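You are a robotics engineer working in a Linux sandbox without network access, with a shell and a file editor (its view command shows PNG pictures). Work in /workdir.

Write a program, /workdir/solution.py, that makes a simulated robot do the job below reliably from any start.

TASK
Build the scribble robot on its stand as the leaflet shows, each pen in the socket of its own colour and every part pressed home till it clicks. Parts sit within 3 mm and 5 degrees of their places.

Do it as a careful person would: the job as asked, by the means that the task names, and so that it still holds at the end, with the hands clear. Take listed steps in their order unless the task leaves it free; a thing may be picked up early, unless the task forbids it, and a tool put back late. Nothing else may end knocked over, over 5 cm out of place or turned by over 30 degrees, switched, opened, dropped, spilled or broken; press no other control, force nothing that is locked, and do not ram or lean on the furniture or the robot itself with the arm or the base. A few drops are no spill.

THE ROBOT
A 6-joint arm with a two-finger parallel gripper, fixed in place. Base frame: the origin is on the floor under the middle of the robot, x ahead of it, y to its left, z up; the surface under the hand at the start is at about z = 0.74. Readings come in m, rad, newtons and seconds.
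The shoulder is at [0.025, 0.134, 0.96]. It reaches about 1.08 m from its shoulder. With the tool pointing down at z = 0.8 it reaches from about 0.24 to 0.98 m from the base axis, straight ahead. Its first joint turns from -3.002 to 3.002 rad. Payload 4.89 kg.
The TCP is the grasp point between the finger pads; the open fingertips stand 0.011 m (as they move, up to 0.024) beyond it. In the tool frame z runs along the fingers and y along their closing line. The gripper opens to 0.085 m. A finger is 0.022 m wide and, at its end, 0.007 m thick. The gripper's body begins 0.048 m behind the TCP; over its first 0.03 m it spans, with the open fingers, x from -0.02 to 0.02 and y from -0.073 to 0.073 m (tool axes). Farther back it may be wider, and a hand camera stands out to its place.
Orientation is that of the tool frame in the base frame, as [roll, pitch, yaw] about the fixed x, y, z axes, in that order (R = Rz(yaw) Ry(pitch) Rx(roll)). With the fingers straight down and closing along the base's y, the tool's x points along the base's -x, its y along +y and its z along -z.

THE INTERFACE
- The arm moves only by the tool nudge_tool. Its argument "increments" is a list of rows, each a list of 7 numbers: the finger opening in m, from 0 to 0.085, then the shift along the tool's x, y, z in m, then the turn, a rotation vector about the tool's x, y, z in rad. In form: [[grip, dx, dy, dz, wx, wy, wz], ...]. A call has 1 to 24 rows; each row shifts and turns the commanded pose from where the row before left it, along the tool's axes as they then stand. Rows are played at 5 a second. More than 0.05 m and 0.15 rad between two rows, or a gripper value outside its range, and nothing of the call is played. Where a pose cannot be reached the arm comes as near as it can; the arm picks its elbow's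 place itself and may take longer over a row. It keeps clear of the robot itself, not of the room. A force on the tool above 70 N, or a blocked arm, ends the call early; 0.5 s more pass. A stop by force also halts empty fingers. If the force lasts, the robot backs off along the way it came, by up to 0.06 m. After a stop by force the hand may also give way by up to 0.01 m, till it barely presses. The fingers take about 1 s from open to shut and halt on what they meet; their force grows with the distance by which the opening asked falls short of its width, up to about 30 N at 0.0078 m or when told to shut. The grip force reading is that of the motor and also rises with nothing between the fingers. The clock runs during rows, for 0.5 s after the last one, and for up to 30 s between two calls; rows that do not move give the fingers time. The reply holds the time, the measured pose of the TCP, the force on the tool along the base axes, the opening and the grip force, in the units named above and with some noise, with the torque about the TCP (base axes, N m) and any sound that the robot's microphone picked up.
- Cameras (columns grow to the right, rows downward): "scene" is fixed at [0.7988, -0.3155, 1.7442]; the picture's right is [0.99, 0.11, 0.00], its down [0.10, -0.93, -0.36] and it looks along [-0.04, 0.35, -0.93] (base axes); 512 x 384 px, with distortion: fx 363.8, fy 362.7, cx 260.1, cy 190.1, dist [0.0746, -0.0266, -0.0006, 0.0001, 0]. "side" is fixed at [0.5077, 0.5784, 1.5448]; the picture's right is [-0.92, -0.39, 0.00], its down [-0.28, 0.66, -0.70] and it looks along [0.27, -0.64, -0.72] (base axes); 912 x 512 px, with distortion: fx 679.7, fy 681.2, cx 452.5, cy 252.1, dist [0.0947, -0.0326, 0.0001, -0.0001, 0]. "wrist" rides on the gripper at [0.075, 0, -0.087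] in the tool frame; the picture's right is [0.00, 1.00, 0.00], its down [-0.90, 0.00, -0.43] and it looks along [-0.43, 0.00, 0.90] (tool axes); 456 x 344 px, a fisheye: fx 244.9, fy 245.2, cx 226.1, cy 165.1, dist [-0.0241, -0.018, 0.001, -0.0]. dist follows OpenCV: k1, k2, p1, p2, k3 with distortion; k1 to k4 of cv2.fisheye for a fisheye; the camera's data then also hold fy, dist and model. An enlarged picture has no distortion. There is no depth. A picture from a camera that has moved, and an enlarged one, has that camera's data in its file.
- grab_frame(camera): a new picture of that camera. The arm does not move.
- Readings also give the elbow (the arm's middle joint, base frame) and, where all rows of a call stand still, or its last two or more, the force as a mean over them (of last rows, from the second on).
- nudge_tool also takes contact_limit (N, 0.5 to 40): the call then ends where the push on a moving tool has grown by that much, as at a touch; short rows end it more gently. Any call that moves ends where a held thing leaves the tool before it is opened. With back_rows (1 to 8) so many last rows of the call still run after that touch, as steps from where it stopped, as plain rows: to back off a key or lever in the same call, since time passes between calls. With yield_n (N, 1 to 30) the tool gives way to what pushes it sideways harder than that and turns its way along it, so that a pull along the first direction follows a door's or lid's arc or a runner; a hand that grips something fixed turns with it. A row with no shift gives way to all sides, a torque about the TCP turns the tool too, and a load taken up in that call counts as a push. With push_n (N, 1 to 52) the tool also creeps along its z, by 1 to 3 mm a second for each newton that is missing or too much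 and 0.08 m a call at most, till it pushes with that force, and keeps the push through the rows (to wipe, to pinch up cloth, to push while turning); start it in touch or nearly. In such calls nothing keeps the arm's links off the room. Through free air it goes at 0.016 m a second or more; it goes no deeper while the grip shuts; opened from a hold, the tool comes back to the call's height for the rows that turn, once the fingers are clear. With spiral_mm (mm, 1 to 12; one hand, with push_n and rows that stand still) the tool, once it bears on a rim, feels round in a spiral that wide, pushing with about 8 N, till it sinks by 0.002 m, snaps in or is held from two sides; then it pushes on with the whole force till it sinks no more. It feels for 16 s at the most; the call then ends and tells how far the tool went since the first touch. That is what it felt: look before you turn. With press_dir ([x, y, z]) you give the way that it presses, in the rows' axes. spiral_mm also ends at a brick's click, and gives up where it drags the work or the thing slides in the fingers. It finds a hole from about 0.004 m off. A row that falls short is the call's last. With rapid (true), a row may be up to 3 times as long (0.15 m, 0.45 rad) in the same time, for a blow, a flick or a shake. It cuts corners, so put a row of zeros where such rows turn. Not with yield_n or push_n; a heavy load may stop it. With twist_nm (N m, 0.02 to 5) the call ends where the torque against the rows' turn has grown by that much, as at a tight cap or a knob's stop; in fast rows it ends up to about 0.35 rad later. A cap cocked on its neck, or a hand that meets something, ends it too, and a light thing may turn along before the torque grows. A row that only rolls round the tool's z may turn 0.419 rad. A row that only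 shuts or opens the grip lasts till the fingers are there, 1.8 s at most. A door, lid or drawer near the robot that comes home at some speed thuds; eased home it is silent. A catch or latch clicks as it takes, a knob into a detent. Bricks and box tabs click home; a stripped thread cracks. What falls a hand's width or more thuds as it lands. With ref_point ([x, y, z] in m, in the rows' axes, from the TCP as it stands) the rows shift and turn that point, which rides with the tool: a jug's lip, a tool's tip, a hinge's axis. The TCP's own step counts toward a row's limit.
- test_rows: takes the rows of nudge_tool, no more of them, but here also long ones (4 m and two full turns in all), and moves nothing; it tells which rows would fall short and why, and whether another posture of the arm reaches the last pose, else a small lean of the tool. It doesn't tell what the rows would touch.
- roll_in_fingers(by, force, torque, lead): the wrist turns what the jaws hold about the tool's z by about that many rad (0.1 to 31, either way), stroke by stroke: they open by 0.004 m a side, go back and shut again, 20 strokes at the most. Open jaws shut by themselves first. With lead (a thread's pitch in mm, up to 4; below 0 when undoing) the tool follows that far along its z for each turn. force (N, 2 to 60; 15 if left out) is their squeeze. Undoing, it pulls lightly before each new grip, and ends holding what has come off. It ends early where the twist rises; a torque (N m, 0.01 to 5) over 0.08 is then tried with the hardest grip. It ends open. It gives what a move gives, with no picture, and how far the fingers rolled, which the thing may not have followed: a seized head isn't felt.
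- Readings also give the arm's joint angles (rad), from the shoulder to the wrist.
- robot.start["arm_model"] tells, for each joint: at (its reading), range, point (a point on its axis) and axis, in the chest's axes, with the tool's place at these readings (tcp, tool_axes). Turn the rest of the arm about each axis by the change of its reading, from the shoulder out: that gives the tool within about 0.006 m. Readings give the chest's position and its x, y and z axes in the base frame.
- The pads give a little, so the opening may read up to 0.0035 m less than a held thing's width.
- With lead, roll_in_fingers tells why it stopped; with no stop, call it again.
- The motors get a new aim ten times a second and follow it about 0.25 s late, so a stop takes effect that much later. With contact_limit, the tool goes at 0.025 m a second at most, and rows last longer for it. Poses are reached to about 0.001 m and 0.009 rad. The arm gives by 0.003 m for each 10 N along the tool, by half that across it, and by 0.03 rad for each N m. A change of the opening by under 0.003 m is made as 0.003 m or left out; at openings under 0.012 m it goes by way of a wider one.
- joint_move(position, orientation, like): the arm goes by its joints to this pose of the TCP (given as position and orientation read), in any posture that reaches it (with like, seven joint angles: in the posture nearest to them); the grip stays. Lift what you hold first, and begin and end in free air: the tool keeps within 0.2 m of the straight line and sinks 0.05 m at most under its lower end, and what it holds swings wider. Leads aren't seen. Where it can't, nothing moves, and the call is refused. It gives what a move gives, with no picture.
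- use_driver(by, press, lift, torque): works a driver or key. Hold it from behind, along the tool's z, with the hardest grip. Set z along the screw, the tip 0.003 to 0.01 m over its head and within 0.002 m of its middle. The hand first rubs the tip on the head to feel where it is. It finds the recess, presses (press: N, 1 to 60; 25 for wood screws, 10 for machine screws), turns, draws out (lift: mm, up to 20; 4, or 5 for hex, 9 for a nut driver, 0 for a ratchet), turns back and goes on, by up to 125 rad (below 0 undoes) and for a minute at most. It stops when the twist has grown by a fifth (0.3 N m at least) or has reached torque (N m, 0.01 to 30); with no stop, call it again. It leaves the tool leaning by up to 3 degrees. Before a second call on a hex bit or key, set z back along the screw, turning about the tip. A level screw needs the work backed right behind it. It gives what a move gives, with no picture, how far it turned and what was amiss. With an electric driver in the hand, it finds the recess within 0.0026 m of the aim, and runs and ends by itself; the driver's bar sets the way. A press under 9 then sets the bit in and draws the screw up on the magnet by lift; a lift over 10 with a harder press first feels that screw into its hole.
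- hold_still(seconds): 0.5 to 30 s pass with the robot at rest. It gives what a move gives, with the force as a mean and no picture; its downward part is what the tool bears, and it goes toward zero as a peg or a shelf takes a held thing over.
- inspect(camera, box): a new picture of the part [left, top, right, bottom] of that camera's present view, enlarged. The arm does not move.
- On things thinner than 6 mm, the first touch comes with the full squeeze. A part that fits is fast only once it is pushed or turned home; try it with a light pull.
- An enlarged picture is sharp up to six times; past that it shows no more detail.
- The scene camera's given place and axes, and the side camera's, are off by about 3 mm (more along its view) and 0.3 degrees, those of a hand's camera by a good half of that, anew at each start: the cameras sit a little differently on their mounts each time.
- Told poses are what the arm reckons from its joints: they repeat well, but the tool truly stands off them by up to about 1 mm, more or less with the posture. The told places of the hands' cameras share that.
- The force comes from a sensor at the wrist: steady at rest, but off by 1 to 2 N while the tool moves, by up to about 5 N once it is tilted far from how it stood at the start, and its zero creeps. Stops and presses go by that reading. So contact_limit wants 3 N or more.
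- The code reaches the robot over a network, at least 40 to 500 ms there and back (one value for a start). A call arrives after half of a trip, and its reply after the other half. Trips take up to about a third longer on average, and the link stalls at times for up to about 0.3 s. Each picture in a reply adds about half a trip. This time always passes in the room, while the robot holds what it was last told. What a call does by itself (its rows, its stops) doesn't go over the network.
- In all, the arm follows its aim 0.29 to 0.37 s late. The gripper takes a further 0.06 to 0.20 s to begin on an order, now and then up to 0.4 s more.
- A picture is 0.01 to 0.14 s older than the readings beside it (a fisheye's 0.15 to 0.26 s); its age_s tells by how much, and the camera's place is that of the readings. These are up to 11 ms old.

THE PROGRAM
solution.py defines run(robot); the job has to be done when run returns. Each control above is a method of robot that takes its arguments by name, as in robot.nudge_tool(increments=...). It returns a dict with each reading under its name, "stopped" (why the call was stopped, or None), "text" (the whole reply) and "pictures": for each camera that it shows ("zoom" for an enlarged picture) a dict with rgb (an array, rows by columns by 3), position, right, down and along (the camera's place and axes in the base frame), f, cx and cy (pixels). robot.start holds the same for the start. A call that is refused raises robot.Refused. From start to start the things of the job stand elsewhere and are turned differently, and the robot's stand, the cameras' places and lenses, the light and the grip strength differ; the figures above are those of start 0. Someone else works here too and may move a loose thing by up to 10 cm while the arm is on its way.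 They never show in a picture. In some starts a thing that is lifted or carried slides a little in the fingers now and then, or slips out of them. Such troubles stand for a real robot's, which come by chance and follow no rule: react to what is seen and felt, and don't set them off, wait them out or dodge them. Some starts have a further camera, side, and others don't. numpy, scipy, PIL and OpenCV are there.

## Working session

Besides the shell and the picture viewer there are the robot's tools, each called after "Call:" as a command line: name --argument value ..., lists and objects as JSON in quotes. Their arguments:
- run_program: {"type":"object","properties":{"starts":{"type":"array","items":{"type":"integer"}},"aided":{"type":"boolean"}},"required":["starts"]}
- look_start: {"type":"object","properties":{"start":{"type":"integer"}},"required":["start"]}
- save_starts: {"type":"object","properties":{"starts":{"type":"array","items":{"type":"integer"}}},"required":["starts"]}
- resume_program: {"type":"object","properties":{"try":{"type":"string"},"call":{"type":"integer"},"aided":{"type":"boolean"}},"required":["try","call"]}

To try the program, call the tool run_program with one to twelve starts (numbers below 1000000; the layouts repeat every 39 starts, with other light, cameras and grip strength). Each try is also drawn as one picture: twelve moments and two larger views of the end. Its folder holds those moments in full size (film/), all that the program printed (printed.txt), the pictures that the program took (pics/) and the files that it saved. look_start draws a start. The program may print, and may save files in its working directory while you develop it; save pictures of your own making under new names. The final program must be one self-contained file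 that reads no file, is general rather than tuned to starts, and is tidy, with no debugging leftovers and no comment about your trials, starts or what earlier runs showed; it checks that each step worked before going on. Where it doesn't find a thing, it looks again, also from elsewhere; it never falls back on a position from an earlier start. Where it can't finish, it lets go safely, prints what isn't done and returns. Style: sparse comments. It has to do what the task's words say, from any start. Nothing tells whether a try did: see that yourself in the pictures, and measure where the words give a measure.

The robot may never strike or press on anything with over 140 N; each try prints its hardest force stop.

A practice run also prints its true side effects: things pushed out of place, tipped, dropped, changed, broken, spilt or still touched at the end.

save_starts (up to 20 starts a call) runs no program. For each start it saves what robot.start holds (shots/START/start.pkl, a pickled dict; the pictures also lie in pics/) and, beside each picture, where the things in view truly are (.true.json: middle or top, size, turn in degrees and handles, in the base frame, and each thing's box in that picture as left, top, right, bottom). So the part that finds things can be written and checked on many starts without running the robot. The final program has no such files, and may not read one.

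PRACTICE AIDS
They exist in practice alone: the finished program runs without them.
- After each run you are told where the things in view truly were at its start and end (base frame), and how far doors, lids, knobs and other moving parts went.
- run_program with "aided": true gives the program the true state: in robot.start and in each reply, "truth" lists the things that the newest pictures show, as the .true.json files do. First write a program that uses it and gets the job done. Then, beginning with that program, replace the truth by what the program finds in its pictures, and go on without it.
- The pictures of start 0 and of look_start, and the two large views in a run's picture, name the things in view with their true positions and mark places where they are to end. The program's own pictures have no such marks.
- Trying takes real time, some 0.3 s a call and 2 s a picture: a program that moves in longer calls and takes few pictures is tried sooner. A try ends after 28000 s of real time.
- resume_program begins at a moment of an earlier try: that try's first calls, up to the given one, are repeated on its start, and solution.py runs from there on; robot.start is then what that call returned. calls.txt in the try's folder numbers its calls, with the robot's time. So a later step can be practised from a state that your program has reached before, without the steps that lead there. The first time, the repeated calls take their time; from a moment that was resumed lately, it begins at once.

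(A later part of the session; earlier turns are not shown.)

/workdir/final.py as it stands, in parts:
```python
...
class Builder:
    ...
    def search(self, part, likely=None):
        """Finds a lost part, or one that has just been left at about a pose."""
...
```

```bash
cd /workdir && cat m/f_*.py
```

```text
# ---------------------------------------------------------------- the job

class Builder:
    def __init__(self, robot):
        self.robot, self.arm = robot, Arm(robot)
        self.room = Room(self.arm.kinematics)
        self.held = None    # the part in the hand
        self.grip = None    # its pose in the tool's frame
        self.grasp = None

    # ---- moving

    def move(self, *goals, **options):
        arrived = self.arm.move(*goals, **options)
        if self.held and self.arm.gap < 4:
            self.held = None
            raise Trouble("it slipped out of the fingers")
        return arrived

    def outline(self):
        P = box_corners(hand_boxes(0, 85))
        return np.vstack([P, apply(self.grip, corners(self.held.kind.solids))]) if self.held else P

    def travel(self, goal, opening=85.0, down=False):
        """Goes up, and across above everything, till the hand is over a pose or down at it."""
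        arm, kinematics, outline = self.arm, self.arm.kinematics, self.outline()
        start, first, last = arm.aim, arm.joints, kinematics.solve(goal)
        if last is None:
            raise Trouble("a pose is out of reach")
        speed = 22 if self.held else 35
        rows = int(max(norm(goal[:2, 3] - start[:2, 3]) / speed, np.abs(last - first)[3:].sum() / 0.12)) + 1
        way = []
        for s in np.linspace(0, 1, rows + 1):
            joints, T = first + s * (last - first), between(start, goal, s)
            if 0 < s < 1:
                T = placed(kinematics.forward(joints)[0], T[:3, 3])
            way.append(self.room.pushed_clear(T, joints, outline))
        arrived = way[0][2, 3] < start[2, 3] + 3 or self.move(way[0], speed=speed)
        if not self.held:
            arm.opening = opening
        if not (arrived and self.move(*way[1:], *[way[-1], goal] * down, speed=36, rest=2)):
            raise Trouble("the arm was stopped on its way")

    # ---- finding the deck

    def look(self, around, radius, without=None):
        """A close picture, with the things that may hide something in it."""
        middle = np.reshape(around, (-1, 3)).mean(0)
        near = [(solids, T) for solids, T in self.room.bodies(without)
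                if solids is not without and norm(T[:2, 3] - middle[:2]) < 170]
        if self.held and self.held is not without:
            near.append((self.held.kind.solids, self.arm.T @ self.grip))
        return self.arm.look(around, radius, near, self.room.gain(middle))

    def measure_deck(self, around, radius, reach):
        """Fits the deck anew in a close picture; False if it is not about where it was."""
        room, step = self.room, reach / 6
        view = self.look(around, radius, DECK) if room.board is not None else self.arm.look(around, radius)
        poses = [room.deck @ turn(z=a) for a in span(reach / 80, 0.02)]
        T, _ = match([view], DECK, poses, lattice(span(reach, step), span(reach, step), [0]), step)
        T, share = fit([view], DECK, T, (3, 3, 3, 0.01, 0.01, 0.03), 1.5 * step)
        if share > 0.55:
            room.deck = T
        return share > 0.55

    def vantage(self, x, y, yaw):
        """Goes high above a place, to look across a line at the given yaw from the robot's side."""
        yaw = yaw + np.pi / 2 * (1 if np.sin(yaw) * x - np.cos(yaw) * y > 0 else -1)
        T = pointing_down((x, y, TABLE + 315), yaw) @ shift(x=25)
        while self.arm.kinematics.solve(T) is None and norm(T[:2, 3]) > 400:
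            T = placed(T, T[:3, 3] * (0.97, 0.97, 1))
        if self.room.board is None:
            self.move(T, rest=2)
        else:
            self.travel(T)

    def locate_deck(self):
        """Finds the deck from afar and ends above it; tells whether the board has moved."""
        room, before = self.room, self.room.deck

        def guesses():
            if before is not None:
                yield *before[:2, 3], heading(before)
            else:
                T, score = max((find_deck(View(p)) for p in self.robot.start["pictures"].values()),
                               key=lambda found: found[1])
                if score > 0.3:
                    yield *T[:2, 3], heading(T)
            for x, y in ((720, 0), (450, 0), (650, 350), (650, -350)):
                yield x, y, np.pi / 2

        for x, y, yaw in guesses():
            self.vantage(x, y, yaw)
            T, score = find_deck(self.arm.look())
            if score > 0.3 and norm(T[:2, 3] - (x, y)) + 100 * abs(np.sin(heading(T) - yaw)) > 35:
                self.vantage(*T[:2, 3], heading(T))
                T, score = find_deck(self.arm.look())
            for room.deck in [T] * (score > 0.3) + [before] * (before is not None):
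                if any(self.measure_deck(room.deck[:3, 3], 88, reach) for reach in (9, 18)):
                    moved = room.board is None or norm((room.board @ ON_STAND - room.deck)[:2, 3]) > 3
                    if moved:
                        room.follow_deck()
                    return moved
            room.deck = before
        raise Trouble("the deck was not found")

    def locate_leaflet(self):
        picture = self.robot.grab_frame(camera="scene")["pictures"]["scene"]
        T, score = find_leaflet(View(picture), self.room.board)
        self.room.leaflet = (T, np.ptp(corners(LEAFLET)[:, 0])) if score > 0.5 else None

    def calibrate(self):
        """Works out the camera's true place on the hand, and its colour cast, from views of the deck."""
        arm, room = self.arm, self.room
        seen = [(arm.T, inv(arm.T @ arm.mount) @ room.deck)]
        for yaw, tilt, height in ((heading(arm.T), 0, 110), (heading(room.deck), 0.45, 165),
                                  (heading(room.deck), 0, 110)):
            T = pointing_down(room.deck[:3, 3] + height * UP, yaw, tilt) @ shift(x=-5)
            if arm.kinematics.solve(T) is not None:
                self.travel(T)
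                if not self.measure_deck(room.deck[:3, 3], 88, 5):
                    raise Trouble("the deck is not where it was seen")
                seen.append((arm.T, inv(arm.T @ arm.mount) @ room.deck))
        marks = np.c_[disc(40, 4), np.zeros(4)]

        def misses(x):
            mount, deck = arm.mount @ pose(x[:3], x[3:6]), room.deck @ pose(x[6:9], x[9:])
            off = [(apply(tool @ mount @ view, marks) - apply(deck, marks)) / (0.15, 0.15, 0.3)
                   for tool, view in seen]
            return np.r_[np.ravel(off), x[:3] / 2.5, x[3:6] / 0.005]

        x = least_squares(misses, np.zeros(12), x_scale="jac").x
        if np.abs(misses(x)).max() > 12:
            raise Trouble("the views of the deck disagree")
        arm.mount, room.deck = arm.mount @ pose(x[:3], x[3:6]), room.deck @ pose(x[6:9], x[9:])
        room.follow_deck()
        view = arm.look(room.deck[:3, 3], 88)
        wood = np.median(sample(view.rgb, view.project(apply(room.deck, lattice(span(45, 3), span(45, 3), [0])))), 0)
        arm.balance = np.array([1.175, 1, 0.78]) * wood[1] / wood

    # ---- finding the parts

    def survey(self):
        """Finds the parts standing in their holders, the most colourful first."""
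        room, views = self.room, []
        for side in (-1, 1):
            self.vantage(*apply(room.board, (150 * side, 0, 0))[:2], heading(room.board))
            views.append(self.arm.look(apply(room.board, (190 * side, 0, 30)), 160))
        for part in reversed(room.parts):
            known = room.other_parts(part)
            found = [f for view in views for f in find_standing(part.kind, view, room.board, known)]
            T, score = max(found, key=lambda f: f[1], default=(None, 0))
            if score > 0.33:
                part.T, part.home = T, inv(room.board) @ T

    def viewpoints(self, point, height, tilts, count):
        """Takes the camera to so many places, well apart, from which it looks straight at a point."""
        arm, room, options, rays = self.arm, self.room, [], []
        round_point = point + lattice([0, -10, 10], [0, -10, 10], [0, 8])
        for tilt, yaw in product(tilts, np.radians(range(0, 360, 30))):
            T = pointing_down((0, 0, room.board[2, 3] + height), yaw, tilt)
            ray, eye = (T @ arm.mount)[:3, 2:].T
            T = shift(*(point - eye - ray * (point[2] - eye[2]) / ray[2])) @ T
            joints = arm.kinematics.solve(T)
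            if joints is not None and np.allclose(room.pushed_clear(T, joints, self.outline()), T):
                shown = unhidden(round_point, (T @ arm.mount)[:3, 3], [(DECK[:1] + STAND, room.deck)])
                if shown[0]:
                    options.append((T, ray, joints, 4 * tilts.index(tilt) - 40 * shown.mean()))
        for _ in range(count):
            options = [o for o in options if all(o[1] @ ray < 0.82 for ray in rays)]
            if options:
                T, ray, *_ = min(options, key=lambda o: norm(o[2] - arm.joints) + o[3])
                rays.append(ray)
                self.travel(T)
                yield

    def examine(self, part, spot):
        """Looks closely from three sides at a spot where the part may be; gives its pose and a score."""
        size = norm(corners(part.kind.solids) - part.kind.solids[0].middle, axis=1).max()
        views = [self.look(spot, size + 18, part)
                 for _ in self.viewpoints(spot, OVERHEAD + 35, (0, -0.25, 0.3, -0.5, 0.6), 3)]
        if len(views) < 2:
            return None, 0.0
        T, score = find_lying(part.kind, views, spot, self.room.floors(spot))
        if part.kind.turns == 2 and T[:3, 0] @ (self.room.deck @ part.seat)[:3, 0] < 0:
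            T = T @ turn(z=np.pi)
        return T, score

    def sightings(self, part):
        """Spots with the part's paint: on the board, under the deck and on the table round about."""
        room, paint = self.room, part.kind.solids[0].paint
        grid = room.resting_points(part)
        best, second, fresh = np.zeros(len(grid)), np.zeros(len(grid)), np.ones(len(grid), bool)
        known = [([s for s in DECK if s.paint == paint], room.deck), *room.other_parts(part)]
        side = np.sign(part.home[0, 3]) if part.home is not None else 1
        steep, slanting = (0, 0.3, 0.6), (-0.5, -0.25)
        rounds = [(170, 0, 220, 3, steep), (45, -35, 55, 2, slanting), (45, 55, 55, 2, slanting),
                  (350, 0, 220, 3, steep), (-140, 0, 220, 3, steep), (-45, -35, 55, 2, slanting),
                  (-45, 55, 55, 2, slanting), (-350, 0, np.inf, 8, steep)]
        for x, y, reach, count, tilts in rounds:
            point = apply(room.board, (x * side, y, 8))
            for _ in self.viewpoints(point, OVERHEAD + 70, tilts, 2 + (tilts is steep)):
                view = self.arm.look(gain=room.gain(point))
                q = view.project(grid)
                merit = sample(view.blobs(paint, point, known + view.blockers), q) * view.shows(q)
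                best, second = np.maximum(best, merit), np.maximum(second, np.minimum(best, merit))
            merit = (second + 0.3 * np.minimum(best, 2 * second)) * fresh * (norm(grid - point, axis=1) < reach)
            for spot in islice(peaks(grid, merit, 0.2, 30), count):
                yield spot
                fresh &= norm(grid - spot, axis=1) > 22

    def search(self, part, likely=None):
        """Finds a lost part, or one that has just been left at about a pose."""
        first = [] if likely is None else [apply(likely, part.kind.solids[0].middle)]
        part.T, best = None, 0.45
        for spot in chain(first, self.sightings(part)):
            T, score = self.examine(part, spot)
            if score > best:
                part.T, part.examined, best = T, True, score
            if score > 0.62:
                break
        if part.T is None:
            raise Trouble("it was not found")

    def measure_part(self, part, reach):
        """Fits a part anew in a close picture; False if it is not about where it was."""
        room, kind, T, step = self.room, part.kind, part.T, max(reach / 10, 0.5)
        standing = lean(T) < 0.2
        at_home = standing and part.home is not None and norm((room.board @ part.home - T)[:3, 3]) < 5
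        view = self.look(apply(T, corners(kind.solids[:3])), reach + 4, part)
        angles = [0] if standing and not kind.turns else span(0.03 * reach, 0.05)
        poses = [about(apply(T, kind.solids[0].middle), turn(z=a)) @ T for a in angles]
        T, score = match([view], kind.solids, poses, lattice(span(reach, step), span(reach, step), [0]), step)
        T, _ = match([view], kind.solids, [T], lattice(span(1.5, 0.25), span(1.5, 0.25), [0]), 0.25, False)
        play = kind.play if standing else 0.003
        sigma = 2, 2, 0.15, play, play, 0.1 if len(angles) > 1 else 1e-4
        T, share = fit([view], kind.solids, T, sigma, 1.0 if play > 0.01 else 0.5, shift(*T[:3, 3]))
        if min(score, share) < 0.4:
            return False
        part.T = T
        if at_home:
            part.home = inv(room.board) @ upright(T)
        return True

    def measure_grip(self):
        """Finds how the part now sits in the fingers: as before, or slid and turned between the pads."""
        if self.grasp.rough:
            return
        arm, solids = self.arm, self.held.kind.solids
        T = arm.T @ self.grip
        view = self.look(apply(T, corners(solids)), 7, self.held)
        across = arm.T[:3, 1]
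        down = unit(across * across[2] - UP)
        pads = placed(arm.T, apply(arm.T, (0, 0, 16)))
        pads[:3, :3] = np.c_[np.cross(across, down), across, down]
        offsets = lattice([0], span(1.5, 0.25), span(0.5, 0.25)) @ pads[:3, :3].T
        T, _ = match([view], solids, [T], offsets, 0.25, False)
        T, share = fit([view], solids, T, (0.15, 1, 0.3, 0.01, 0.006, 0.03), 0.4, pads)
        poses = [pads @ turn(y=a) @ inv(pads) @ T for a in span(0.4, 0.02)]
        offsets = lattice(span(1.8, 0.6), [0], np.arange(-6, 14, 0.3)) @ pads[:3, :3].T
        slid, _ = match([view], solids, poses, offsets, 0.3, False)
        slid, better = fit([view], solids, slid, (0.6, 1, 2, 0.01, 0.03, 0.03), 0.5, pads)
        before, after = (view.project(apply(S, corners(solids))) for S in (T, slid))
        moved = norm(after - before, axis=1).mean() / view.pixels_per_mm(pads[:3, 3])
        self.grip = inv(arm.T) @ (slid if better > share + 0.05 and moved > 0.4 else T)

    # ---- taking and leaving a part

    def pick_up(self, part, route):
        arm, grasp = self.arm, route.grasp
        self.travel(route.T @ grasp.tool @ shift(z=-route.back), grasp.opening, down=True)
        part.T, self.grasp = route.T, grasp
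        seen = self.measure_part(part, 3) or part.examined
        T, tool, part.T = part.T, part.T @ grasp.tool, None
        if not seen:
            raise Trouble("it is not where it was seen")
        if not (arm.move(tool @ shift(z=-20)) and arm.move(tool, contact_limit=5)):
            if norm((arm.T - tool)[:3, 3]) > 2.5:
                self.let_go(route.back)
                raise Trouble("the fingers met something")
            arm.move(shift(z=1) @ arm.aim)
        arm.jaws(0)
        if not (5 if grasp.rough else grasp.width - 3.6) < arm.gap < grasp.width + (6 if grasp.rough else 2):
            self.let_go(route.back)
            raise Trouble("the fingers did not close on it")
        self.held, self.grip = part, inv(arm.T) @ T
        self.measure_grip()
        if not self.room.in_socket(part, T):
            way = route.out * UP, route.out, route.out + (part.kind.rim + 10) * UP
            if not self.move(*[shift(*step) @ arm.aim for step in way], contact_limit=12):
                self.move(tool, contact_limit=5)
                self.let_go(route.back)
                raise Trouble("it did not come free")

    def let_go(self, back=45):
        """Opens the fingers and draws back; gives the pose in which the part was left."""
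        T = self.arm.T @ self.grip if self.held else None
        self.held = None
        self.arm.jaws(self.grasp.opening)
        self.arm.move(self.arm.aim @ shift(z=-back))
        return T

    def lay_down(self, part, place, back=45):
        part.stops += (place,)
        self.travel(place @ inv(self.grip))
        self.measure_grip()
        self.move(shift(z=part.kind.rim * (lean(place) < 0.2) + 10) @ place @ inv(self.grip), speed=22)
        self.move(shift(z=-3 - part.kind.drop) @ place @ inv(self.grip), contact_limit=4)
        self.search(part, self.let_go(back))

    def put_aside(self, part):
        """Leaves the held part in its holder or on the board, wherever the present grip allows."""
        planner, grasp, kind = Planner(self.room, part), replace(self.grasp, tool=inv(self.grip)), part.kind
        places = [T for place in planner.places for T in kind.alike(place)]
        places.sort(key=lambda T: round((T @ grasp.tool)[2, 2], 1))
        self.lay_down(part, next((T for T in places if planner.route(T, grasp)), places[0]))

    # ---- putting a part in

    def over_seat(self, height):
        """The tool's pose that has the held part this high above its seat."""
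        return self.room.deck @ self.held.seat @ shift(z=height) @ inv(self.grip)

    def height(self):
        return (self.arm.T @ self.grip - self.room.deck @ self.held.seat)[2, 3]

    def steer(self, goal):
        """Brings the nose over its socket, as closely as the arm's steps of about 1 mm allow."""
        arm, nose = self.arm, (0, 0, self.held.kind.nose)
        self.move(goal, rest=1)
        for _ in range(4):
            miss = (apply(goal @ self.grip, nose) - apply(arm.T @ self.grip, nose))[:2]
            if np.abs(miss).max() < 0.58:
                break
            if norm(miss) > 4:
                raise Trouble("its socket is out of reach")
            self.move(shift(*(0.7 * miss * (np.abs(miss) > 0.5))) @ arm.aim, rest=1)

    def press(self, force, depth):
        self.move(shift(z=-depth) @ self.arm.aim, speed=3, contact_limit=max(force - max(self.arm.force[2], 0), 3))

    def enter(self, part):
        arm, kind = self.arm, part.kind
        socket = apply(self.room.deck @ part.seat, (0, 0, kind.nose + kind.depth))
        self.travel(self.over_seat(kind.depth + 6))
        if not self.measure_deck(socket, 70, 6):
            raise Trouble("the deck is not where it was seen")
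        self.measure_grip()
        arm.clicked = False
        for attempt, aside in enumerate((0, 0, 1, -1, 1j, -1j, 2, -2)):
            self.move(self.over_seat(kind.depth + 6), speed=22, rest=2)
            self.measure_deck(socket, 60, 2)
            self.measure_grip()
            aside *= np.exp(1j * heading(arm.T))
            self.steer(shift(aside.real, aside.imag) @ self.over_seat(kind.depth + 3))
            self.move(shift(z=-kind.depth - 5) @ arm.aim, contact_limit=4)
            for force in (8, 13)[:attempt + 1]:
                if self.height() > kind.depth - 3:
                    self.press(force, 7)
            if self.height() < kind.depth - 3:
                return
            self.move(shift(z=8) @ arm.aim, speed=8)
        raise Trouble("it did not enter its socket")

    def insert(self, part):
        """Presses the part home. A slanting hand would press askew, so that only sets it in."""
        arm, room, slanting = self.arm, self.room, False
        if not room.in_socket(part, arm.T @ self.grip):
            self.enter(part)
            slanting = lean(arm.T) < np.pi - 0.35
        for force in (13, 19, 25, 31, 38):
            if not arm.clicked and not (slanting and self.height() < part.kind.depth / 2):
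                self.press(force, max(self.height(), 0) + 5 + force / 2.5)
        if arm.clicked:
            self.let_go()
            return self.check(part)
        self.measure_grip()
        if room.in_socket(part, arm.T @ self.grip):
            part.T, part.examined = self.let_go(), True
        if self.held or not slanting:
            raise Trouble("it did not click")

    def check(self, part):
        """A part that has clicked counts as fitted unless it is seen away from its seat."""
        room, middle = self.room, part.kind.solids[0].middle
        part.T, part.fitted = room.deck @ part.seat, True
        if not self.measure_part(part, 2):
            self.locate_deck()
            seat = apply(room.deck @ part.seat, middle)
            T, score = self.examine(part, seat)
            if score > 0.62 and norm(apply(T, middle) - seat) > 5:
                part.T, part.examined, part.fitted = T, True, False
                raise Trouble("it is not in its place")

    # ---- the steps in their order

    def prepare(self):
        for tries_left in (2, 1, 0):
            try:
                self.locate_deck()
                self.calibrate()
                return self.survey()
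            except Trouble:
                if not tries_left:
                    raise

    def advance(self, part):
        """Takes the part one step nearer to its seat."""
        room = self.room
        if self.held:
            return self.insert(part)
        if part.T is None:
            self.search(part)
        plan = Planner(room, part).plan()
        if plan and not part.examined:
            pick = plan[0]
            self.travel(pick.T @ pick.grasp.tool @ shift(z=-pick.back), pick.grasp.width + 30)
            if not self.measure_part(part, 10):
                part.T = None
                raise Trouble("it is not where it was seen")
            plan = Planner(room, part).plan()
        if not plan:
            part.T = None
            raise Trouble("the hand cannot get at it")
        pick, put, direct = plan
        if direct:
            part.seat = inv(room.deck) @ put.T
        self.pick_up(part, pick)
        return self.insert(part) if direct else self.lay_down(part, put.T, put.back)

    def fit_part(self, part):
        troubles, self.arm.clicked = Counter(), False
        for _ in range(20):
            try:
                self.advance(part)
            except Trouble as trouble:
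                troubles[str(trouble)] += 1
                if troubles[str(trouble)] > 4:
                    raise
                print(f"{part.name}: {trouble}; trying again")
                moved = self.locate_deck()
                self.locate_leaflet()
                if self.held and not moved:
                    with suppress(Trouble):
                        self.put_aside(part)
            if part.fitted:
                return
        raise Trouble("it could not be brought to its socket")

    def leave(self):
        with suppress(Trouble):
            if self.held:
                self.put_aside(self.held)
        with suppress(Trouble):
            if self.room.board is not None:
                self.vantage(*apply(self.room.board, (0, -120, 0))[:2], heading(self.room.board))


def run(robot):
    builder = Builder(robot)
    try:
        builder.prepare()
        for part in builder.room.parts:
            builder.fit_part(part)
    except (Trouble, robot.Refused) as trouble:
        print("Stopped:", trouble)
    builder.leave()
    missing = [part.name for part in builder.room.parts if not part.fitted]
    print("Not fitted: " + ", ".join(missing) if missing else "All parts have clicked home.")
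```

```bash
cd /workdir && cat m/z_dev.py m/y_drop.py tr.py ed.py; ls runs 2>/dev/null | tail -20
```

```text
# ===== development only =====
import pickle, time, traceback, sys
np.set_printoptions(precision=2, suppress=True, linewidth=220)
LOG, OUT, CTX = [], [], {}
def say(*a):
    OUT.append(' '.join(map(str, a)))
def rel(T):
    return 'None' if T is None else '%s %s' % (np.round(T[:3, 3], 2), np.round(np.degrees(rotvec(T)), 1))
_take, _look, _fit, _match, _nudge, _run, _lying, _plan = Arm.take, Arm.look, fit, match, Arm.nudge, run, find_lying, Planner.plan
def take(self, r):
    CTX['r'] = r
    return _take(self, r)
def look(self, around=None, radius=0.0, blockers=(), gain=1.0):
    v = _look(self, around, radius, blockers, gain)
    b = CTX.get('b');f = sys._getframe(1)
    while f.f_code.co_name in ('look', '<listcomp>'): f = f.f_back
    LOG.append(dict(tag=f.f_code.co_name, pic=v.picture, T=v.T, tool=self.T, gap=self.gap, balance=self.balance, deck=b.room.deck, board=b.room.board, around=around,
                    held=b.held and b.held.name, grip=b.grip, fits=[], truth=CTX['r'].get('truth'), t=CTX['r']['time_s'], part=CTX.get('part'),
                    parts=[(p.name, p.T, p.home, p.seat, p.fitted) for p in b.room.parts]))
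    return v
def fit(views, solids, T, *a, **k):
    B, share = _fit(views, solids, T, *a, **k)
    b = CTX['b'];name = 'deck' if solids is DECK else next(p.name for p in b.room.parts if p.kind.solids is solids)
    LOG[-1]['fits'].append((name, T, B, share))
    tag = LOG[-1]['tag']
    if tag in ('measure_grip', 'examine'):
        CTX.setdefault('sh', []).append('%.2f/%.2f' % (CTX['score'], share))
    elif name == 'deck':
        say('  #%d deck  sc %.2f sh %.2f  d %s' % (len(LOG) - 1, CTX['score'], share, rel(inv(b.room.deck) @ B)))
    else:
        say('  #%d %s sc %.2f sh %.2f  on board %s' % (len(LOG) - 1, name, CTX['painted'], share, rel(inv(b.room.board) @ B)))
    return B, share
def match(*a):
    T, s = _match(*a);CTX['score'] = s
    if len(a) == 5: CTX['painted'] = s
    return T, s
def find_lying(kind, views, spot, floors):
    CTX['sh'] = [];t = time.process_time();T, s = _lying(kind, views, spot, floors);B = inv(CTX['b'].room.board)
    LOG[-1]['fits'].append((CTX['part'], T, T, s))
    say('  #%d EXAMINE' % (len(LOG) - 1), apply(B, spot).round(), 'n', len(views), 'low %.1f' % apply(B @ T, corners(kind.solids))[:, 2].min(), 'score %.2f' % s, apply(B @ T, kind.solids[0].middle), 'axis', (B @ T)[:3, 2], 'cpu %.1f' % (time.process_time() - t))
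    return T, s
def plan(self):
    t = time.process_time();r = _plan(self)
    if not r: return say('  NOPLAN cpu %.1f' % (time.process_time() - t))
    pick, put, direct = r;g = pick.grasp
    say('  plan', 'direct' if direct else 'STAGE ' + rel(inv(self.room.board) @ put.T), 'ROUGH' * g.rough, 'w %.1f %.1f' % (g.width, g.opening), 'tips', apply(g.tool, (0, 0, finger_reach(g.width))).round(1), 'tilt %.0f/%.0f' % tuple(180 - np.degrees(lean(x.T @ g.tool)) for x in (pick, put)),
        'back', pick.back, 'out', pick.out, 'cpu %.1f' % (time.process_time() - t))
    return r
Planner.plan = plan
def nudge(self, steps, **o):
    ok = _nudge(self, steps, **o);r = CTX['r'];b = CTX.get('b');CTX['calls'] = CTX.get('calls', 0) + 1
    heard = [l for l in r['text'].splitlines() if 'heard' in l]
    off = inv(b.room.deck @ b.held.seat) @ self.T @ b.grip if b and b.held else None
    if o or heard or not ok or (off is not None and abs(off[:2, 3]).max() < 3):
        where = rel(shift(z=-b.held.kind.nose) @ off @ shift(z=b.held.kind.nose)) if off is not None else ''
        st = r['stopped'] or ''
        say('    t%.0f' % r['time_s'], *o.values(), where, 'F', r['contact_force'], 'gap %.1f' % self.gap, *heard, 'touch' if 'as much as was asked' in st else '!STOP ' + st[:70] if st else '')
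    return ok
Arm.take, Arm.look, Arm.nudge = take, look, nudge
def traced(name):
    f = getattr(Builder, name)
    def g(self, *a, **k):
        names = [x.name for x in a if isinstance(x, Part)]
        if names: CTX['part'] = names[0]
        say('==', name, *names, 't%.0f' % CTX['r']['time_s'], 'call', CTX.get('calls', 0) + len(LOG) + 1)
        try:
            return f(self, *a, **k)
        except Trouble as e:
            if not hasattr(e, 'said'): say('!! TROUBLE in', name, e);e.said = 1
            raise
        finally:
            if name == 'survey':
                for p in self.room.parts: say('   ', p.name, rel(p.home))
            if name == 'calibrate': say('    mount', rel(inv(self.arm.told_mount) @ self.arm.mount), 'deck', rel(self.room.deck), self.arm.balance)
    setattr(Builder, name, g)
for _n in ('locate_deck', 'calibrate', 'survey', 'advance', 'insert', 'search', 'lay_down', 'put_aside'):
    traced(_n)
_ll = Builder.locate_leaflet
def locate_leaflet(self):
    _ll(self);say('  leaflet', self.room.leaflet and rel(inv(self.room.board) @ self.room.leaflet[0]))
Builder.locate_leaflet = locate_leaflet
_mg = Builder.measure_grip
def measure_grip(self, *a, **k):
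    G = self.grip;CTX['sh'] = []
    try:
        return _mg(self, *a, **k)
    finally:
        c = apply(inv(G), (0, 0, 18));D = shift(*-c) @ inv(G) @ self.grip @ shift(*c);big = norm(D[:3, 3]) > 1.2 or norm(rotvec(D)) > .035
        say('  #%d grip' % (len(LOG) - 1), *CTX['sh'], 'd', rel(D), '!SLID ' + self.held.name if big else '')
Builder.measure_grip = measure_grip
_init = Builder.__init__
def init(self, robot):
    CTX.pop('b', None);_init(self, robot);CTX['b'] = self
Builder.__init__ = init
def run(robot):
    try:
        _run(robot)
    except Exception:
        say(traceback.format_exc());print(traceback.format_exc()[-300:]);robot.grab_frame(camera='scene');robot.grab_frame(camera='wrist')
    finally:
        open('trace.txt', 'w').write('\n'.join(OUT) + '\n')
        pickle.dump(LOG, open('log.pkl', 'wb'))
        print('slid', sum('!SLID' in l for l in OUT), 'snaps', sum('heard' in l and 'snap' in l for l in OUT), 'cpu %.0f' % time.process_time())
DROP_P=float(0.7)
RNG=np.random.default_rng(0);DROPPED={}
_nudge2=Arm.nudge
def nudge2(self,steps,**o):
    b=CTX.get('b');f=sys._getframe(1);names=[]
    while f: names.append(f.f_code.co_name);f=f.f_back
    if b and b.held and 'travel' in names and not o:
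        mode=DROPPED.setdefault(b.held.name,RNG.choice(['none','lift','cross'],p=[1-DROP_P,DROP_P*.55,DROP_P*.45]))
        side=norm(sum(S[:2,3] for S in steps))>40
        if mode=='lift' or mode=='cross' and side and len(steps)>5:
            DROPPED[b.held.name]='none'
            k=int(RNG.integers(0,max(1,len(steps)-(4 if side else 0))*(.7 if side else 1)+1))
            rows=[[(0 if i<k else (self.gap+6)/1000),*(S[:3,3]/1000).tolist(),*rotvec(S).tolist()] for i,S in enumerate((steps+[np.eye(4)]*2)[:k+2])]
            self.take(self.robot.nudge_tool(increments=rows));say('  DROPPED',b.held.name,mode,'at row',k,'of',len(steps))
            self.take(self.robot.nudge_tool(increments=[[(self.gap+6)/1000]+[0]*6]));self.jaws(0)
            return False
    return _nudge2(self,steps,**o)
Arm.nudge=nudge2
_run2=_run
def _run(robot):
    global RNG
    RNG=np.random.default_rng(int(np.sum(robot.start['pictures']['scene']['rgb'])))
    builder=Builder(robot);builder.prepare()
    import io,contextlib
    for part in builder.room.parts:
        try:
            with contextlib.redirect_stdout(io.StringIO()): builder.fit_part(part)
        except Trouble as e:
            print('FAILED',part.name,e);say('FAILED',part.name,e);builder.leave();robot.grab_frame(camera='scene')
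            if part.name=='motor' or 'deck' in str(e): break
    builder.leave();print('dropped',sum('DROPPED' in l for l in OUT),'troubles',sum('!! TROUBLE' in l for l in OUT))
import sys,re
for r in sys.argv[1:]:
    print('---',r);block=[]
    def flush():
        t=[l for l in block if re.search('TROUBLE|NOPLAN|FAILED',l)]
        if len([l for l in t if 'slipped' not in l])>0:
            seen=set()
            for l in block:
                k=re.sub(r'[#t]\d+|cpu.*','',l)
                if k not in seen: print(l[:140])
                seen.add(k)
    cur=None
    for l in open(f'runs/{r}/trace.txt'):
        if m:=re.match(r'== advance (.*) t\d',l):
            if m[1]!=cur: flush();block=[];cur=m[1]
        if re.search(r'DROPPED|EXAMINE|TROUBLE|STAGE|tilt [3-9]\d|STOP|PUSH|NOPLAN|FAILED',l):
            l=re.sub(r' +',' ',l.strip());l=re.sub(r'(\d)\.\d+(?=[ \]])',lambda m:m[0][:3],l);l=re.sub(r'EXAMINE \[.*?\]','EX',l);l=re.sub(r' back.*? out \[0\. 0\. 0\.\]','',l)
            block.append(l)
    flush()
def sub(f,a,b,n=1):
    s=open(f).read();assert s.count(a)>=1,(f,a);open(f,'w').write(s.replace(a,b) if n==0 else s.replace(a,b,n))
022_start34
022_start4
022_start5
022_start7
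023_start41
023_start43
023_start46
023_start50
023_start55
023_start58
023_start63
023_start73
024_start44
024_start49
024_start55
024_start60
024_start63
024_start67
024_start71
024_start73
```

```bash
cd /workdir && python3 tr.py 024_start49 024_start60 024_start63 024_start71 | cut -c1-170
```

```text
--- 024_start49
DROPPED second lamp lift at row 3 of 5
!! TROUBLE in insert it slipped out of the fingers
#113 EX n 3 low -0.2 score 0.6 [-171.5 -74.3 10.5] axis [-0.4 -0.8 -0.4 ] cpu 15.2
plan STAGE [106.4 -66.3 6.9] [ 35.1 85. -35.1] w 14.0 28.0 tips [-1.2 0. 24.6] tilt 1/25 cpu 1.2
#119 EX n 3 low -0.2 score 0.7 [117.5 -78. 6.9] axis [ 0.7 -0.7 -0.0] cpu 18.8
plan direct w 14.0 28.0 tips [ 3.7 -0. 12.9] tilt 61/30 cpu 0.1
!! TROUBLE in advance the fingers did not close on it
#131 EX n 3 low 0.0 score 0.0 [ -4.3 -41.2 14. ] axis [0. 0. 1.] cpu 8.4
#136 EX n 3 low 38.2 score 0.1 [-64.4 33.3 45.3] axis [ 0.8 -0.4 -0.0] cpu 11.9
#145 EX n 3 low -0.1 score 0.7 [ 180.5 -119.8 7.0] axis [ 0.9 0.2 -0.0] cpu 10.9
plan STAGE [106.4 -66.3 6.9] [100.9 -41.7 100.9] w 14.0 28.0 tips [-0.2 -0. 11.8] tilt 27/25 cpu 1.0
#151 EX n 3 low -0.1 score 0.8 [118.0 -77.2 6.9] axis [ 0.7 -0.7 -0.0] cpu 18.5
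plan direct w 14.0 28.0 tips [ 3.7 -0. 12.9] tilt 60/30 cpu 0.1
--- 024_start60
DROPPED purple pen cross at row 4 of 12
!! TROUBLE in insert it slipped out of the fingers
#146 EX n 2 low 0.3 score 0.9 [-63.3 60.3 8.8] axis [0.8 0.5 0.0] cpu 11.0
plan STAGE [ 99.4 -39.4 7.9] [ 35.2 84.9 -35.2] w 12.0 26.0 tips [ 2. -0. 24.2] tilt 7/5 back 45 out [-1.5 9.8 3. ] cpu 9.7
#152 EX n 3 low 0.1 score 0.8 [ 161.7 -101.7 8.7] axis [ 0.7 -0.7 0.0] cpu 12.1
plan direct w 16.0 30.0 tips [ 2.7 -0. 81.8] tilt 48/40 cpu 0.3
!! TROUBLE in insert it did not click
#165 EX n 3 low 0.2 score 0.8 [ 161. -103.2 8.8] axis [ 0.7 -0.7 0.0] cpu 12.7
--- 024_start63
DROPPED weight cross at row 7 of 14
!! TROUBLE in insert it slipped out of the fingers
#26 EX n 3 low -0.3 score 0.7 [ 81.9 -22.9 6.3] axis [0.0 0.0 1. ] cpu 27.6
!! TROUBLE in insert it did not click
DROPPED green pen cross at row 4 of 16
!! TROUBLE in insert it slipped out of the fingers
#150 EX n 3 low -24.9 score 0.8 [-100.1 166.5 -16.2] axis [ 0.9 -0.1 0.0] cpu 11.8
NOPLAN cpu 4.9
!! TROUBLE in advance the hand cannot get at it
#158 EX n 3 low -25.4 score 0.8 [-100.3 166.5 -16.7] axis [ 0.9 -0.1 0.0] cpu 12.1
#166 EX n 3 low -25.0 score 0.8 [-100.2 166.6 -16.3 ] axis [ 0.9 -0.1 0.0] cpu 12.6
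#174 EX n 3 low -25.0 score 0.8 [-100.2 166.3 -16.3] axis [ 0.9 -0.1 0.0] cpu 11.8
#182 EX n 3 low -25.3 score 0.7 [-100.3 166.3 -16.6] axis [ 0.9 -0.1 0.0] cpu 9.5
FAILED green pen the hand cannot get at it
DROPPED blue pen cross at row 5 of 16
!! TROUBLE in insert it slipped out of the fingers
#208 EX n 2 low -21.2 score 0.3 [ -6.3 203.0 -5.9] axis [ 0.8 0.3 -0.4] cpu 6.0
!! TROUBLE in search it was not found
#231 EX n 2 low -23.0 score 0.3 [ -4.7 203.6 -7.6] axis [ 0.8 0.3 -0.4] cpu 5.8
#254 EX n 2 low -24.7 score 0.3 [ -0.8 201.7 -16.7] axis [ 1. -0.0 -0. ] cpu 5.4
#277 EX n 2 low -26.2 score 0.3 [ -8.1 206.0 -10.5] axis [ 0.8 0.2 -0.5] cpu 5.5
#300 EX n 2 low -25.1 score 0.3 [ -9.2 202.3 -17.0] axis [ 1. -0.0 0. ] cpu 5.8
FAILED blue pen it was not found
--- 024_start71
DROPPED green pen cross at row 6 of 16
!! TROUBLE in insert it slipped out of the fingers
#141 EX n 2 low -25.0 score 0.8 [-63. 192.5 -16.3] axis [ 1. -0.0 0.0] cpu 7.5
NOPLAN cpu 23.1
!! TROUBLE in advance the hand cannot get at it
#160 EX n 2 low -24.9 score 0.8 [-62.9 192.4 -16.3] axis [ 1. -0.0 0.0] cpu 7.3
#198 EX n 2 low -25.3 score 0.8 [-63.0 192.5 -16.5] axis [ 1. -0.0 0.0] cpu 7.1
#217 EX n 2 low -25.2 score 0.8 [-62.9 192.6 -16.6] axis [ 1. -0.0 0.0] cpu 6.6
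FAILED green pen the hand cannot get at it
DROPPED blue pen cross at row 8 of 16
!! TROUBLE in insert it slipped out of the fingers
!! TROUBLE in search it was not found
FAILED blue pen it was not found
```

```bash
cd /workdir && for d in runs/*; do if [ -f $d/trace.txt ] && ! grep -q DROPPED $d/trace.txt; then n=$(grep -c "slipped out" $d/trace.txt); if [ "$n" != 0 ]; then echo "$d $n"; fi; fi; done; ls runs | sed 's/_.*//' | uniq -c | tr '\n' ' '
```

```text
runs/020_start14 1
runs/020_start28 2
runs/020_start8 2
      1 003       1 004       1 005       1 006       1 007       1 008       1 009       6 010       1 011      12 012       2 013       2 014       2 015       3 016       1 017      12 018       4 019      12 020       8 021       8 022       8 023       8 024 
```

```bash
cd /workdir && ls runs/018_start* -d; ls runs/020_start14; for d in runs/020_start14 runs/020_start28 runs/020_start8; do echo $d; grep -B6 -A3 "slipped out" $d/trace.txt | cut -c1-170; done; grep -l -i "slip\|left the" runs/0[01]*/printed.txt | head -30
```

```text
runs/018_start0
runs/018_start1
runs/018_start10
runs/018_start11
runs/018_start2
runs/018_start28
runs/018_start3
runs/018_start4
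runs/018_start6
runs/018_start7
runs/018_start8
runs/018_start9
calls.txt
film
film.png
log.pkl
pics
printed.txt
solution.py
trace.txt
runs/020_start14
  #9 motor sc 0.80 sh 0.86  on board [160.14 -79.59   0.04] [ 0.   0.1 -0. ]
    t46 5  F [0.0, 0.2, 0.2] gap 29.2 
  #10 grip 0.79/0.84 0.82/0.85 d [ 0.03  0.88 -0.2 ] [-0.5  0.1 -0.6] 
    t51 12 [160.05 -89.12 -50.45] [-0.5  0.1 -0.6] F [0.6, 0.0, -0.6] gap 14.8 
== insert motor t51 call 24
    t53 [160.3  -88.78  63.75] [-0.5  0.1 -0.6] F [0.0, 0.2, -0.4] gap 0.0 heard: thud !STOP stopped in row 6: the held thing left the tool; the commanded pose is 
!! TROUBLE in insert it slipped out of the fingers
== locate_deck t53 call 25
  #12 deck  sc 0.63 sh 0.97  d [-1.22  1.22 -0.54] [0.1 0.1 2.8]
== fetch motor t57 call 28
runs/020_start28
  #72 blue pen sc 0.83 sh 0.99  on board [-245.07  -85.7    -0.01] [-0.1  0.1 -0. ]
  plan direct w 16 30 tips [ 0. -0. 82.] tilt 0/0 back 45 out [0. 0. 0.] cpu 0.1
  #73 blue pen sc 0.86 sh 0.98  on board [-244.96  -85.76   -0.03] [-0.1  0.1  0. ]
    t387 5  F [-0.3, -0.1, 0.4] gap 30.4 
  #74 grip 0.75/0.88 0.79/0.89 d [ 0.    0.39 -0.29] [-0.1  0.1  0.1] 
    t393 12 [-285.39  -56.21   31.22] [-0.2  0.2  0.4] F [0.4, -0.2, -0.8] gap 0.0 !STOP stopped in row 4: the held thing left the tool; the commanded pose is 
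!! TROUBLE in fetch it slipped out of the fingers
== locate_deck t393 call 218
  #76 deck  sc 0.61 sh 0.91  d [-0.59  0.89 -0.37] [ 0.  -0.   2.4]
== fetch blue pen t399 call 222
--
  #89 red pen sc 0.86 sh 0.98  on board [-245.08   34.34   -0.02] [-0.1  0.1  0. ]
    t471 5  F [-0.5, -0.1, 0.3] gap 30.4 
  #90 grip 0.75/0.91 0.78/0.75 d [-0.05  0.2   0.24] [ 0.1  0.2 -0. ] 
    t477 12 [-203.2    63.87   49.19] [0.2 0.3 0.5] F [-0.5, 0.1, -0.4] gap 16.1 
== insert red pen t477 call 259
    t481 [-43.92  13.94 120.89] [ 0.2  0.2 -0. ] F [0.1, 0.0, -0.2] gap 0.0 heard: thud !STOP stopped in row 8: the held thing left the tool; the commanded pose is 
!! TROUBLE in insert it slipped out of the fingers
== locate_deck t481 call 261
  #92 deck  sc 0.58 sh 0.89  d [-2.39 -0.55  0.21] [ 0.1 -0.  -3.6]
== fetch red pen t486 call 264
runs/020_start8
  #65 green pen sc 0.79 sh 0.90  on board [-245.26   94.72   -0.03] [-0.   0.1 -0. ]
    t324 5  F [0.0, -0.3, 0.7] gap 30.5 
  #66 grip 0.71/0.90 0.75/0.90 d [-0.02 -0.41  0.16] [0.3 0.1 0.1] 
    t330 12 [-287.94   38.97   48.92] [0.3 0.3 0.8] F [0.0, -0.1, -0.3] gap 15.9 
== insert green pen t330 call 192
    t334 [-188.5    25.67  121.43] [0.2 0.5 0.4] F [0.3, 0.7, 0.3] gap 0.0 heard: thud !STOP stopped in row 5: the held thing left the tool; the commanded pose is 
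!! TROUBLE in insert it slipped out of the fingers
== locate_deck t334 call 194
  #68 deck  sc 0.63 sh 0.93  d [-0.39  1.29  0.18] [-0.  0.  2.]
== fetch green pen t338 call 197
--
  #73 green pen sc 0.72 sh 0.94  on board [-192.4    86.59    4.95] [120.7  -8.7 125.1]
    t374 5  F [-0.3, 0.1, 0.5] gap 30.0 
  #74 grip 0.79/0.92 0.80/0.92 d [-0.21 -0.34  0.  ] [ 0.1  0.  -0. ] 
    t378 12 [-234.68   30.74   11.15] [121.2  -7.5 125.7] F [-0.4, -0.1, -0.3] gap 15.7 
== lay_down green pen t378 call 212
    t380 [-234.34   30.25  124.95] [121.2  -7.5 125.7] F [0.0, 0.2, -0.3] gap 0.0 !STOP stopped in row 6: the held thing left the tool; the commanded pose is 
!! TROUBLE in lay_down it slipped out of the fingers
== locate_deck t380 call 213
  #76 deck  sc 0.66 sh 0.94  d [-0.11  1.41 -0.14] [-0.   0.   2.1]
== fetch green pen t385 call 216
```

```bash
cd /workdir && cat > t_pendrops.py <<'EOF'
import re,glob,numpy as np
S={'purple':(-42,52),'green':(42,52),'blue':(42,-32),'red':(-42,-32)}
for f in sorted(glob.glob('runs/02[1-4]*/trace.txt')):
    L=open(f).read().splitlines()
    for i,l in enumerate(L):
        m=re.search(r'DROPPED (\w+) pen (\w+) at row (\d+) of (\d+)',l)
        if not m: continue
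        pos=None
        for k in range(i+1,min(i+4,len(L))):
            mm=re.search(r't\d+ +\[ *([-\d.]+) +([-\d.]+) +([-\d.]+) *\]',L[k])
            if mm: pos=np.array(mm.groups(),float);break
        home=None
        for k in range(i,0,-1):
            mm=re.search(m[1]+r' pen sc .* on board \[ *([-\d.]+) +([-\d.]+)',L[k])
            if mm: home=np.array(mm.groups(),float);break
        end=None
        for k in range(i+1,len(L)):
            if 'FAILED' in L[k]: end='FAILED';break
            mm=re.search(r'EXAMINE.*score ([\d.]+) \[ *([-\d.]+) +([-\d.]+) +([-\d.]+) *\] axis (\[.*?\])',L[k])
            if mm and float(mm[1])>.6: end=(np.array(mm.groups()[1:4],float).round(),mm[5]);break
        s=int(m[3])/(int(m[4])-4) if m[2]=='cross' else 0
        at=home+min(s,1)*(np.array(S[m[1]])-home)
        print(f.split('/')[1],m[1],m[2],m[3],m[4],'from',at.round(),'->',end, 'FAIL' if any('FAILED '+m[1] in x for x in L) else '')
EOF
python3 t_pendrops.py
```

```text
022_start2 purple cross 3 12 from [-169.    4.] -> (array([-99.,  27.,   9.]), '[0.87 0.5  0.04]') 
022_start2 green cross 2 16 from [-197.   88.] -> (array([-92.,  76.,   8.]), '[ 0.99 -0.11  0.04]') 
022_start2 blue lift 4 4 from [-245.  -85.] -> (array([-244.,  -87.,   89.]), '[ 0.02 -0.03  1.  ]') 
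022_start2 red cross 0 12 from [-245.   35.] -> (array([-128.,  -23.,    8.]), '[ 0.98 -0.2   0.04]') 
022_start27 purple cross 2 12 from [-194.   -6.] -> (array([-140.,   88.,    9.]), '[0.83 0.56 0.04]') 
022_start27 green lift 4 4 from [-245.   94.] -> (array([-246.,   95.,   89.]), '[-0.02  0.02  1.  ]') 
022_start27 blue lift 1 4 from [-245.  -86.] -> (array([-243.,  -84.,   89.]), '[0.03 0.04 1.  ]') 
022_start27 red lift 2 4 from [-245.   34.] -> (array([-246.,   33.,   89.]), '[-0.02 -0.01  1.  ]') 
022_start30 purple cross 5 12 from [-118.   23.] -> (array([-91., -55.,   9.]), '[ 0.29 -0.96  0.04]') 
022_start33 purple cross 1 12 from [-220.  -15.] -> (array([-124.,   29.,   10.]), '[ 0.9   0.4  -0.17]') 
022_start33 green lift 0 4 from [-245.   95.] -> (array([-244.,   93.,   88.]), '[ 0.01 -0.04  1.  ]') 
022_start33 blue cross 6 16 from [-101.  -58.] -> FAILED FAIL
022_start33 red lift 2 4 from [-245.   35.] -> (array([-244.,   38.,   88.]), '[0.01 0.04 1.  ]') 
022_start34 purple lift 0 4 from [-245.  -24.] -> (array([-243.,  -23.,   89.]), '[0.03 0.03 1.  ]') 
022_start34 green cross 4 16 from [-149.   81.] -> (array([-72.,  60.,   8.]), '[ 0.97 -0.25  0.04]') 
022_start34 blue lift 2 4 from [-245.  -85.] -> (array([-244.,  -83.,   89.]), '[0.01 0.02 1.  ]') 
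022_start34 red cross 4 12 from [-144.    2.] -> (array([-98., -86.,   8.]), '[ 0.83 -0.56  0.04]') 
022_start4 purple cross 3 12 from [-169.    3.] -> (array([-98.,  18.,   9.]), '[0.67 0.74 0.04]') 
022_start4 blue lift 4 4 from [-245.  -86.] -> (array([-244.,  -84.,   89.]), '[0.01 0.02 1.  ]') 
022_start5 red cross 0 12 from [-245.   34.] -> (array([-244.,   33.,   89.]), '[ 0.01 -0.02  1.  ]') 
022_start7 purple cross 1 12 from [-219.  -15.] -> (array([-170.,  106.,    9.]), '[0.82 0.56 0.04]') 
022_start7 green cross 2 16 from [-197.   88.] -> (array([-92.,  84.,   8.]), '[ 1.   -0.03  0.04]') 
022_start7 blue lift 4 4 from [-245.  -85.] -> (array([-243.,  -83.,   89.]), '[0.03 0.03 1.  ]') 
023_start41 green cross 4 16 from [-150.   80.] -> (array([-72.,  68.,   8.]), '[ 0.98 -0.2   0.03]') 
023_start41 blue lift 1 4 from [-245.  -86.] -> (array([-246.,  -85.,   90.]), '[-0.03  0.    1.  ]') 
023_start41 red lift 2 4 from [-245.   34.] -> (array([-247.,   35.,   89.]), '[-0.03  0.01  1.  ]') 
023_start43 purple lift 1 4 from [-245.  -26.] -> (array([-246.,  -28.,   89.]), '[-0.01 -0.04  1.  ]') 
023_start43 green cross 6 16 from [-102.   73.] -> (array([-83.,  64.,   8.]), '[ 0.82 -0.57  0.03]') 
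023_start43 red cross 2 12 from [-194.   18.] -> (array([-111.,   -8.,   10.]), '[ 0.94 -0.32 -0.14]') 
023_start46 purple lift 1 4 from [-245.  -25.] -> (array([-246.,  -23.,   89.]), '[-0.02  0.03  1.  ]') 
023_start46 blue cross 1 17 from [-223.  -81.] -> (array([-134.,  -25.,    9.]), '[0.96 0.28 0.03]') 
023_start50 green lift 4 4 from [-245.   95.] -> (array([-245.,   94.,   89.]), '[ 0.   -0.02  1.  ]') 
023_start50 red cross 0 12 from [-245.   35.] -> (array([-133.,   77.,    9.]), '[0.98 0.21 0.04]') 
023_start55 blue cross 4 16 from [-149.  -67.] -> (array([-60., -57.,   9.]), '[0.99 0.12 0.04]') 
023_start58 green lift 2 4 from [-245.   95.] -> (array([-244.,   96.,   89.]), '[0.01 0.01 1.  ]') 
023_start58 red lift 0 4 from [-245.   35.] -> (array([-244.,   37.,   89.]), '[0.01 0.03 1.  ]') 
023_start63 purple lift 2 4 from [-245.  -25.] -> (array([-245.,  -27.,   89.]), '[-0.   -0.03  1.  ]') 
023_start63 green cross 4 16 from [-149.   80.] -> (array([-63., 117.,   9.]), '[ 0.99 -0.15  0.03]') 
023_start63 red lift 4 4 from [-245.   35.] -> (array([-244.,   36.,   89.]), '[0.02 0.01 1.  ]') 
023_start73 purple cross 2 12 from [-194.   -6.] -> (array([-117.,  -58.,    9.]), '[ 0.77 -0.64  0.04]') 
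023_start73 blue lift 1 4 from [-244.  -86.] -> (array([-243.,  -83.,   88.]), '[0.02 0.03 1.  ]') 
023_start73 red cross 3 12 from [-169.   10.] -> (array([-76., -21.,   8.]), '[ 0.94 -0.33 -0.05]') 
024_start44 purple lift 3 4 from [-245.  -26.] -> (array([-245.,  -28.,   89.]), '[-0.01 -0.04  1.  ]') 
024_start44 green cross 2 16 from [-198.   87.] -> (array([-104.,   93.,    9.]), '[1.   0.07 0.03]') 
024_start44 blue lift 2 4 from [-245.  -86.] -> (array([-246.,  -86.,   89.]), '[-0.01 -0.    1.  ]') 
024_start49 purple cross 4 12 from [-144.   13.] -> (array([-93.,   7.,  62.]), '[0.73 0.01 0.68]') 
024_start49 green cross 1 16 from [-221.   91.] -> (array([-128.,   79.,    9.]), '[ 0.99 -0.11  0.03]') 
024_start49 blue cross 0 16 from [-245.  -86.] -> (array([-244.,  -84.,   90.]), '[0.01 0.02 1.  ]') 
024_start49 red lift 0 4 from [-245.   34.] -> (array([-244.,   35.,   90.]), '[0.02 0.01 1.  ]') 
024_start55 purple cross 1 12 from [-220.  -15.] -> (array([-111.,  -65.,    9.]), '[ 0.94 -0.34  0.04]') 
024_start55 blue cross 8 16 from [-54. -49.] -> (array([ -43., -136.,    9.]), '[ 0.93 -0.36  0.04]') 
024_start55 red lift 2 4 from [-245.   36.] -> (array([-243.,   38.,   89.]), '[0.03 0.03 1.  ]') 
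024_start60 purple cross 4 12 from [-144.   13.] -> (array([-63.,  60.,   9.]), '[0.86 0.51 0.03]') 
024_start60 green cross 3 16 from [-174.   84.] -> (array([-82.,  94.,   9.]), '[0.99 0.11 0.03]') 
024_start60 red cross 4 12 from [-144.    1.] -> (array([-94., -60.,   9.]), '[ 0.27 -0.96  0.03]') 
024_start63 purple lift 3 4 from [-245.  -25.] -> (array([-245.,  -23.,   89.]), '[-0.01  0.02  1.  ]') 
024_start63 green cross 4 16 from [-149.   81.] -> (array([-100.,  166.,  -16.]), '[ 0.99 -0.11  0.04]') FAIL
024_start63 blue cross 5 16 from [-125.  -63.] -> FAILED FAIL
024_start63 red lift 1 4 from [-245.   35.] -> (array([-243.,   36.,   89.]), '[0.04 0.02 1.  ]') 
024_start67 blue cross 8 16 from [-54. -50.] -> (array([  17., -112.,    9.]), '[ 0.75 -0.65  0.04]') 
024_start67 red lift 2 4 from [-245.   34.] -> (array([-245.,   37.,   89.]), '[0.   0.04 1.  ]') 
024_start71 purple cross 0 12 from [-245.  -25.] -> (array([-247.,  -27.,   89.]), '[-0.05 -0.03  1.  ]') 
024_start71 green cross 6 16 from [-102.   73.] -> (array([-63., 193., -16.]), '[ 1.   -0.08  0.03]') FAIL
024_start71 blue cross 8 16 from [-54. -50.] -> FAILED FAIL
024_start71 red lift 4 4 from [-245.   34.] -> (array([-246.,   33.,   89.]), '[-0.02 -0.04  1.  ]') 
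024_start73 purple cross 3 12 from [-169.    3.] -> (array([-87.,  62.,   8.]), '[ 0.81  0.59 -0.04]') 
024_start73 green lift 0 4 from [-245.   94.] -> (array([-246.,   96.,   88.]), '[-0.01  0.03  1.  ]') 
```

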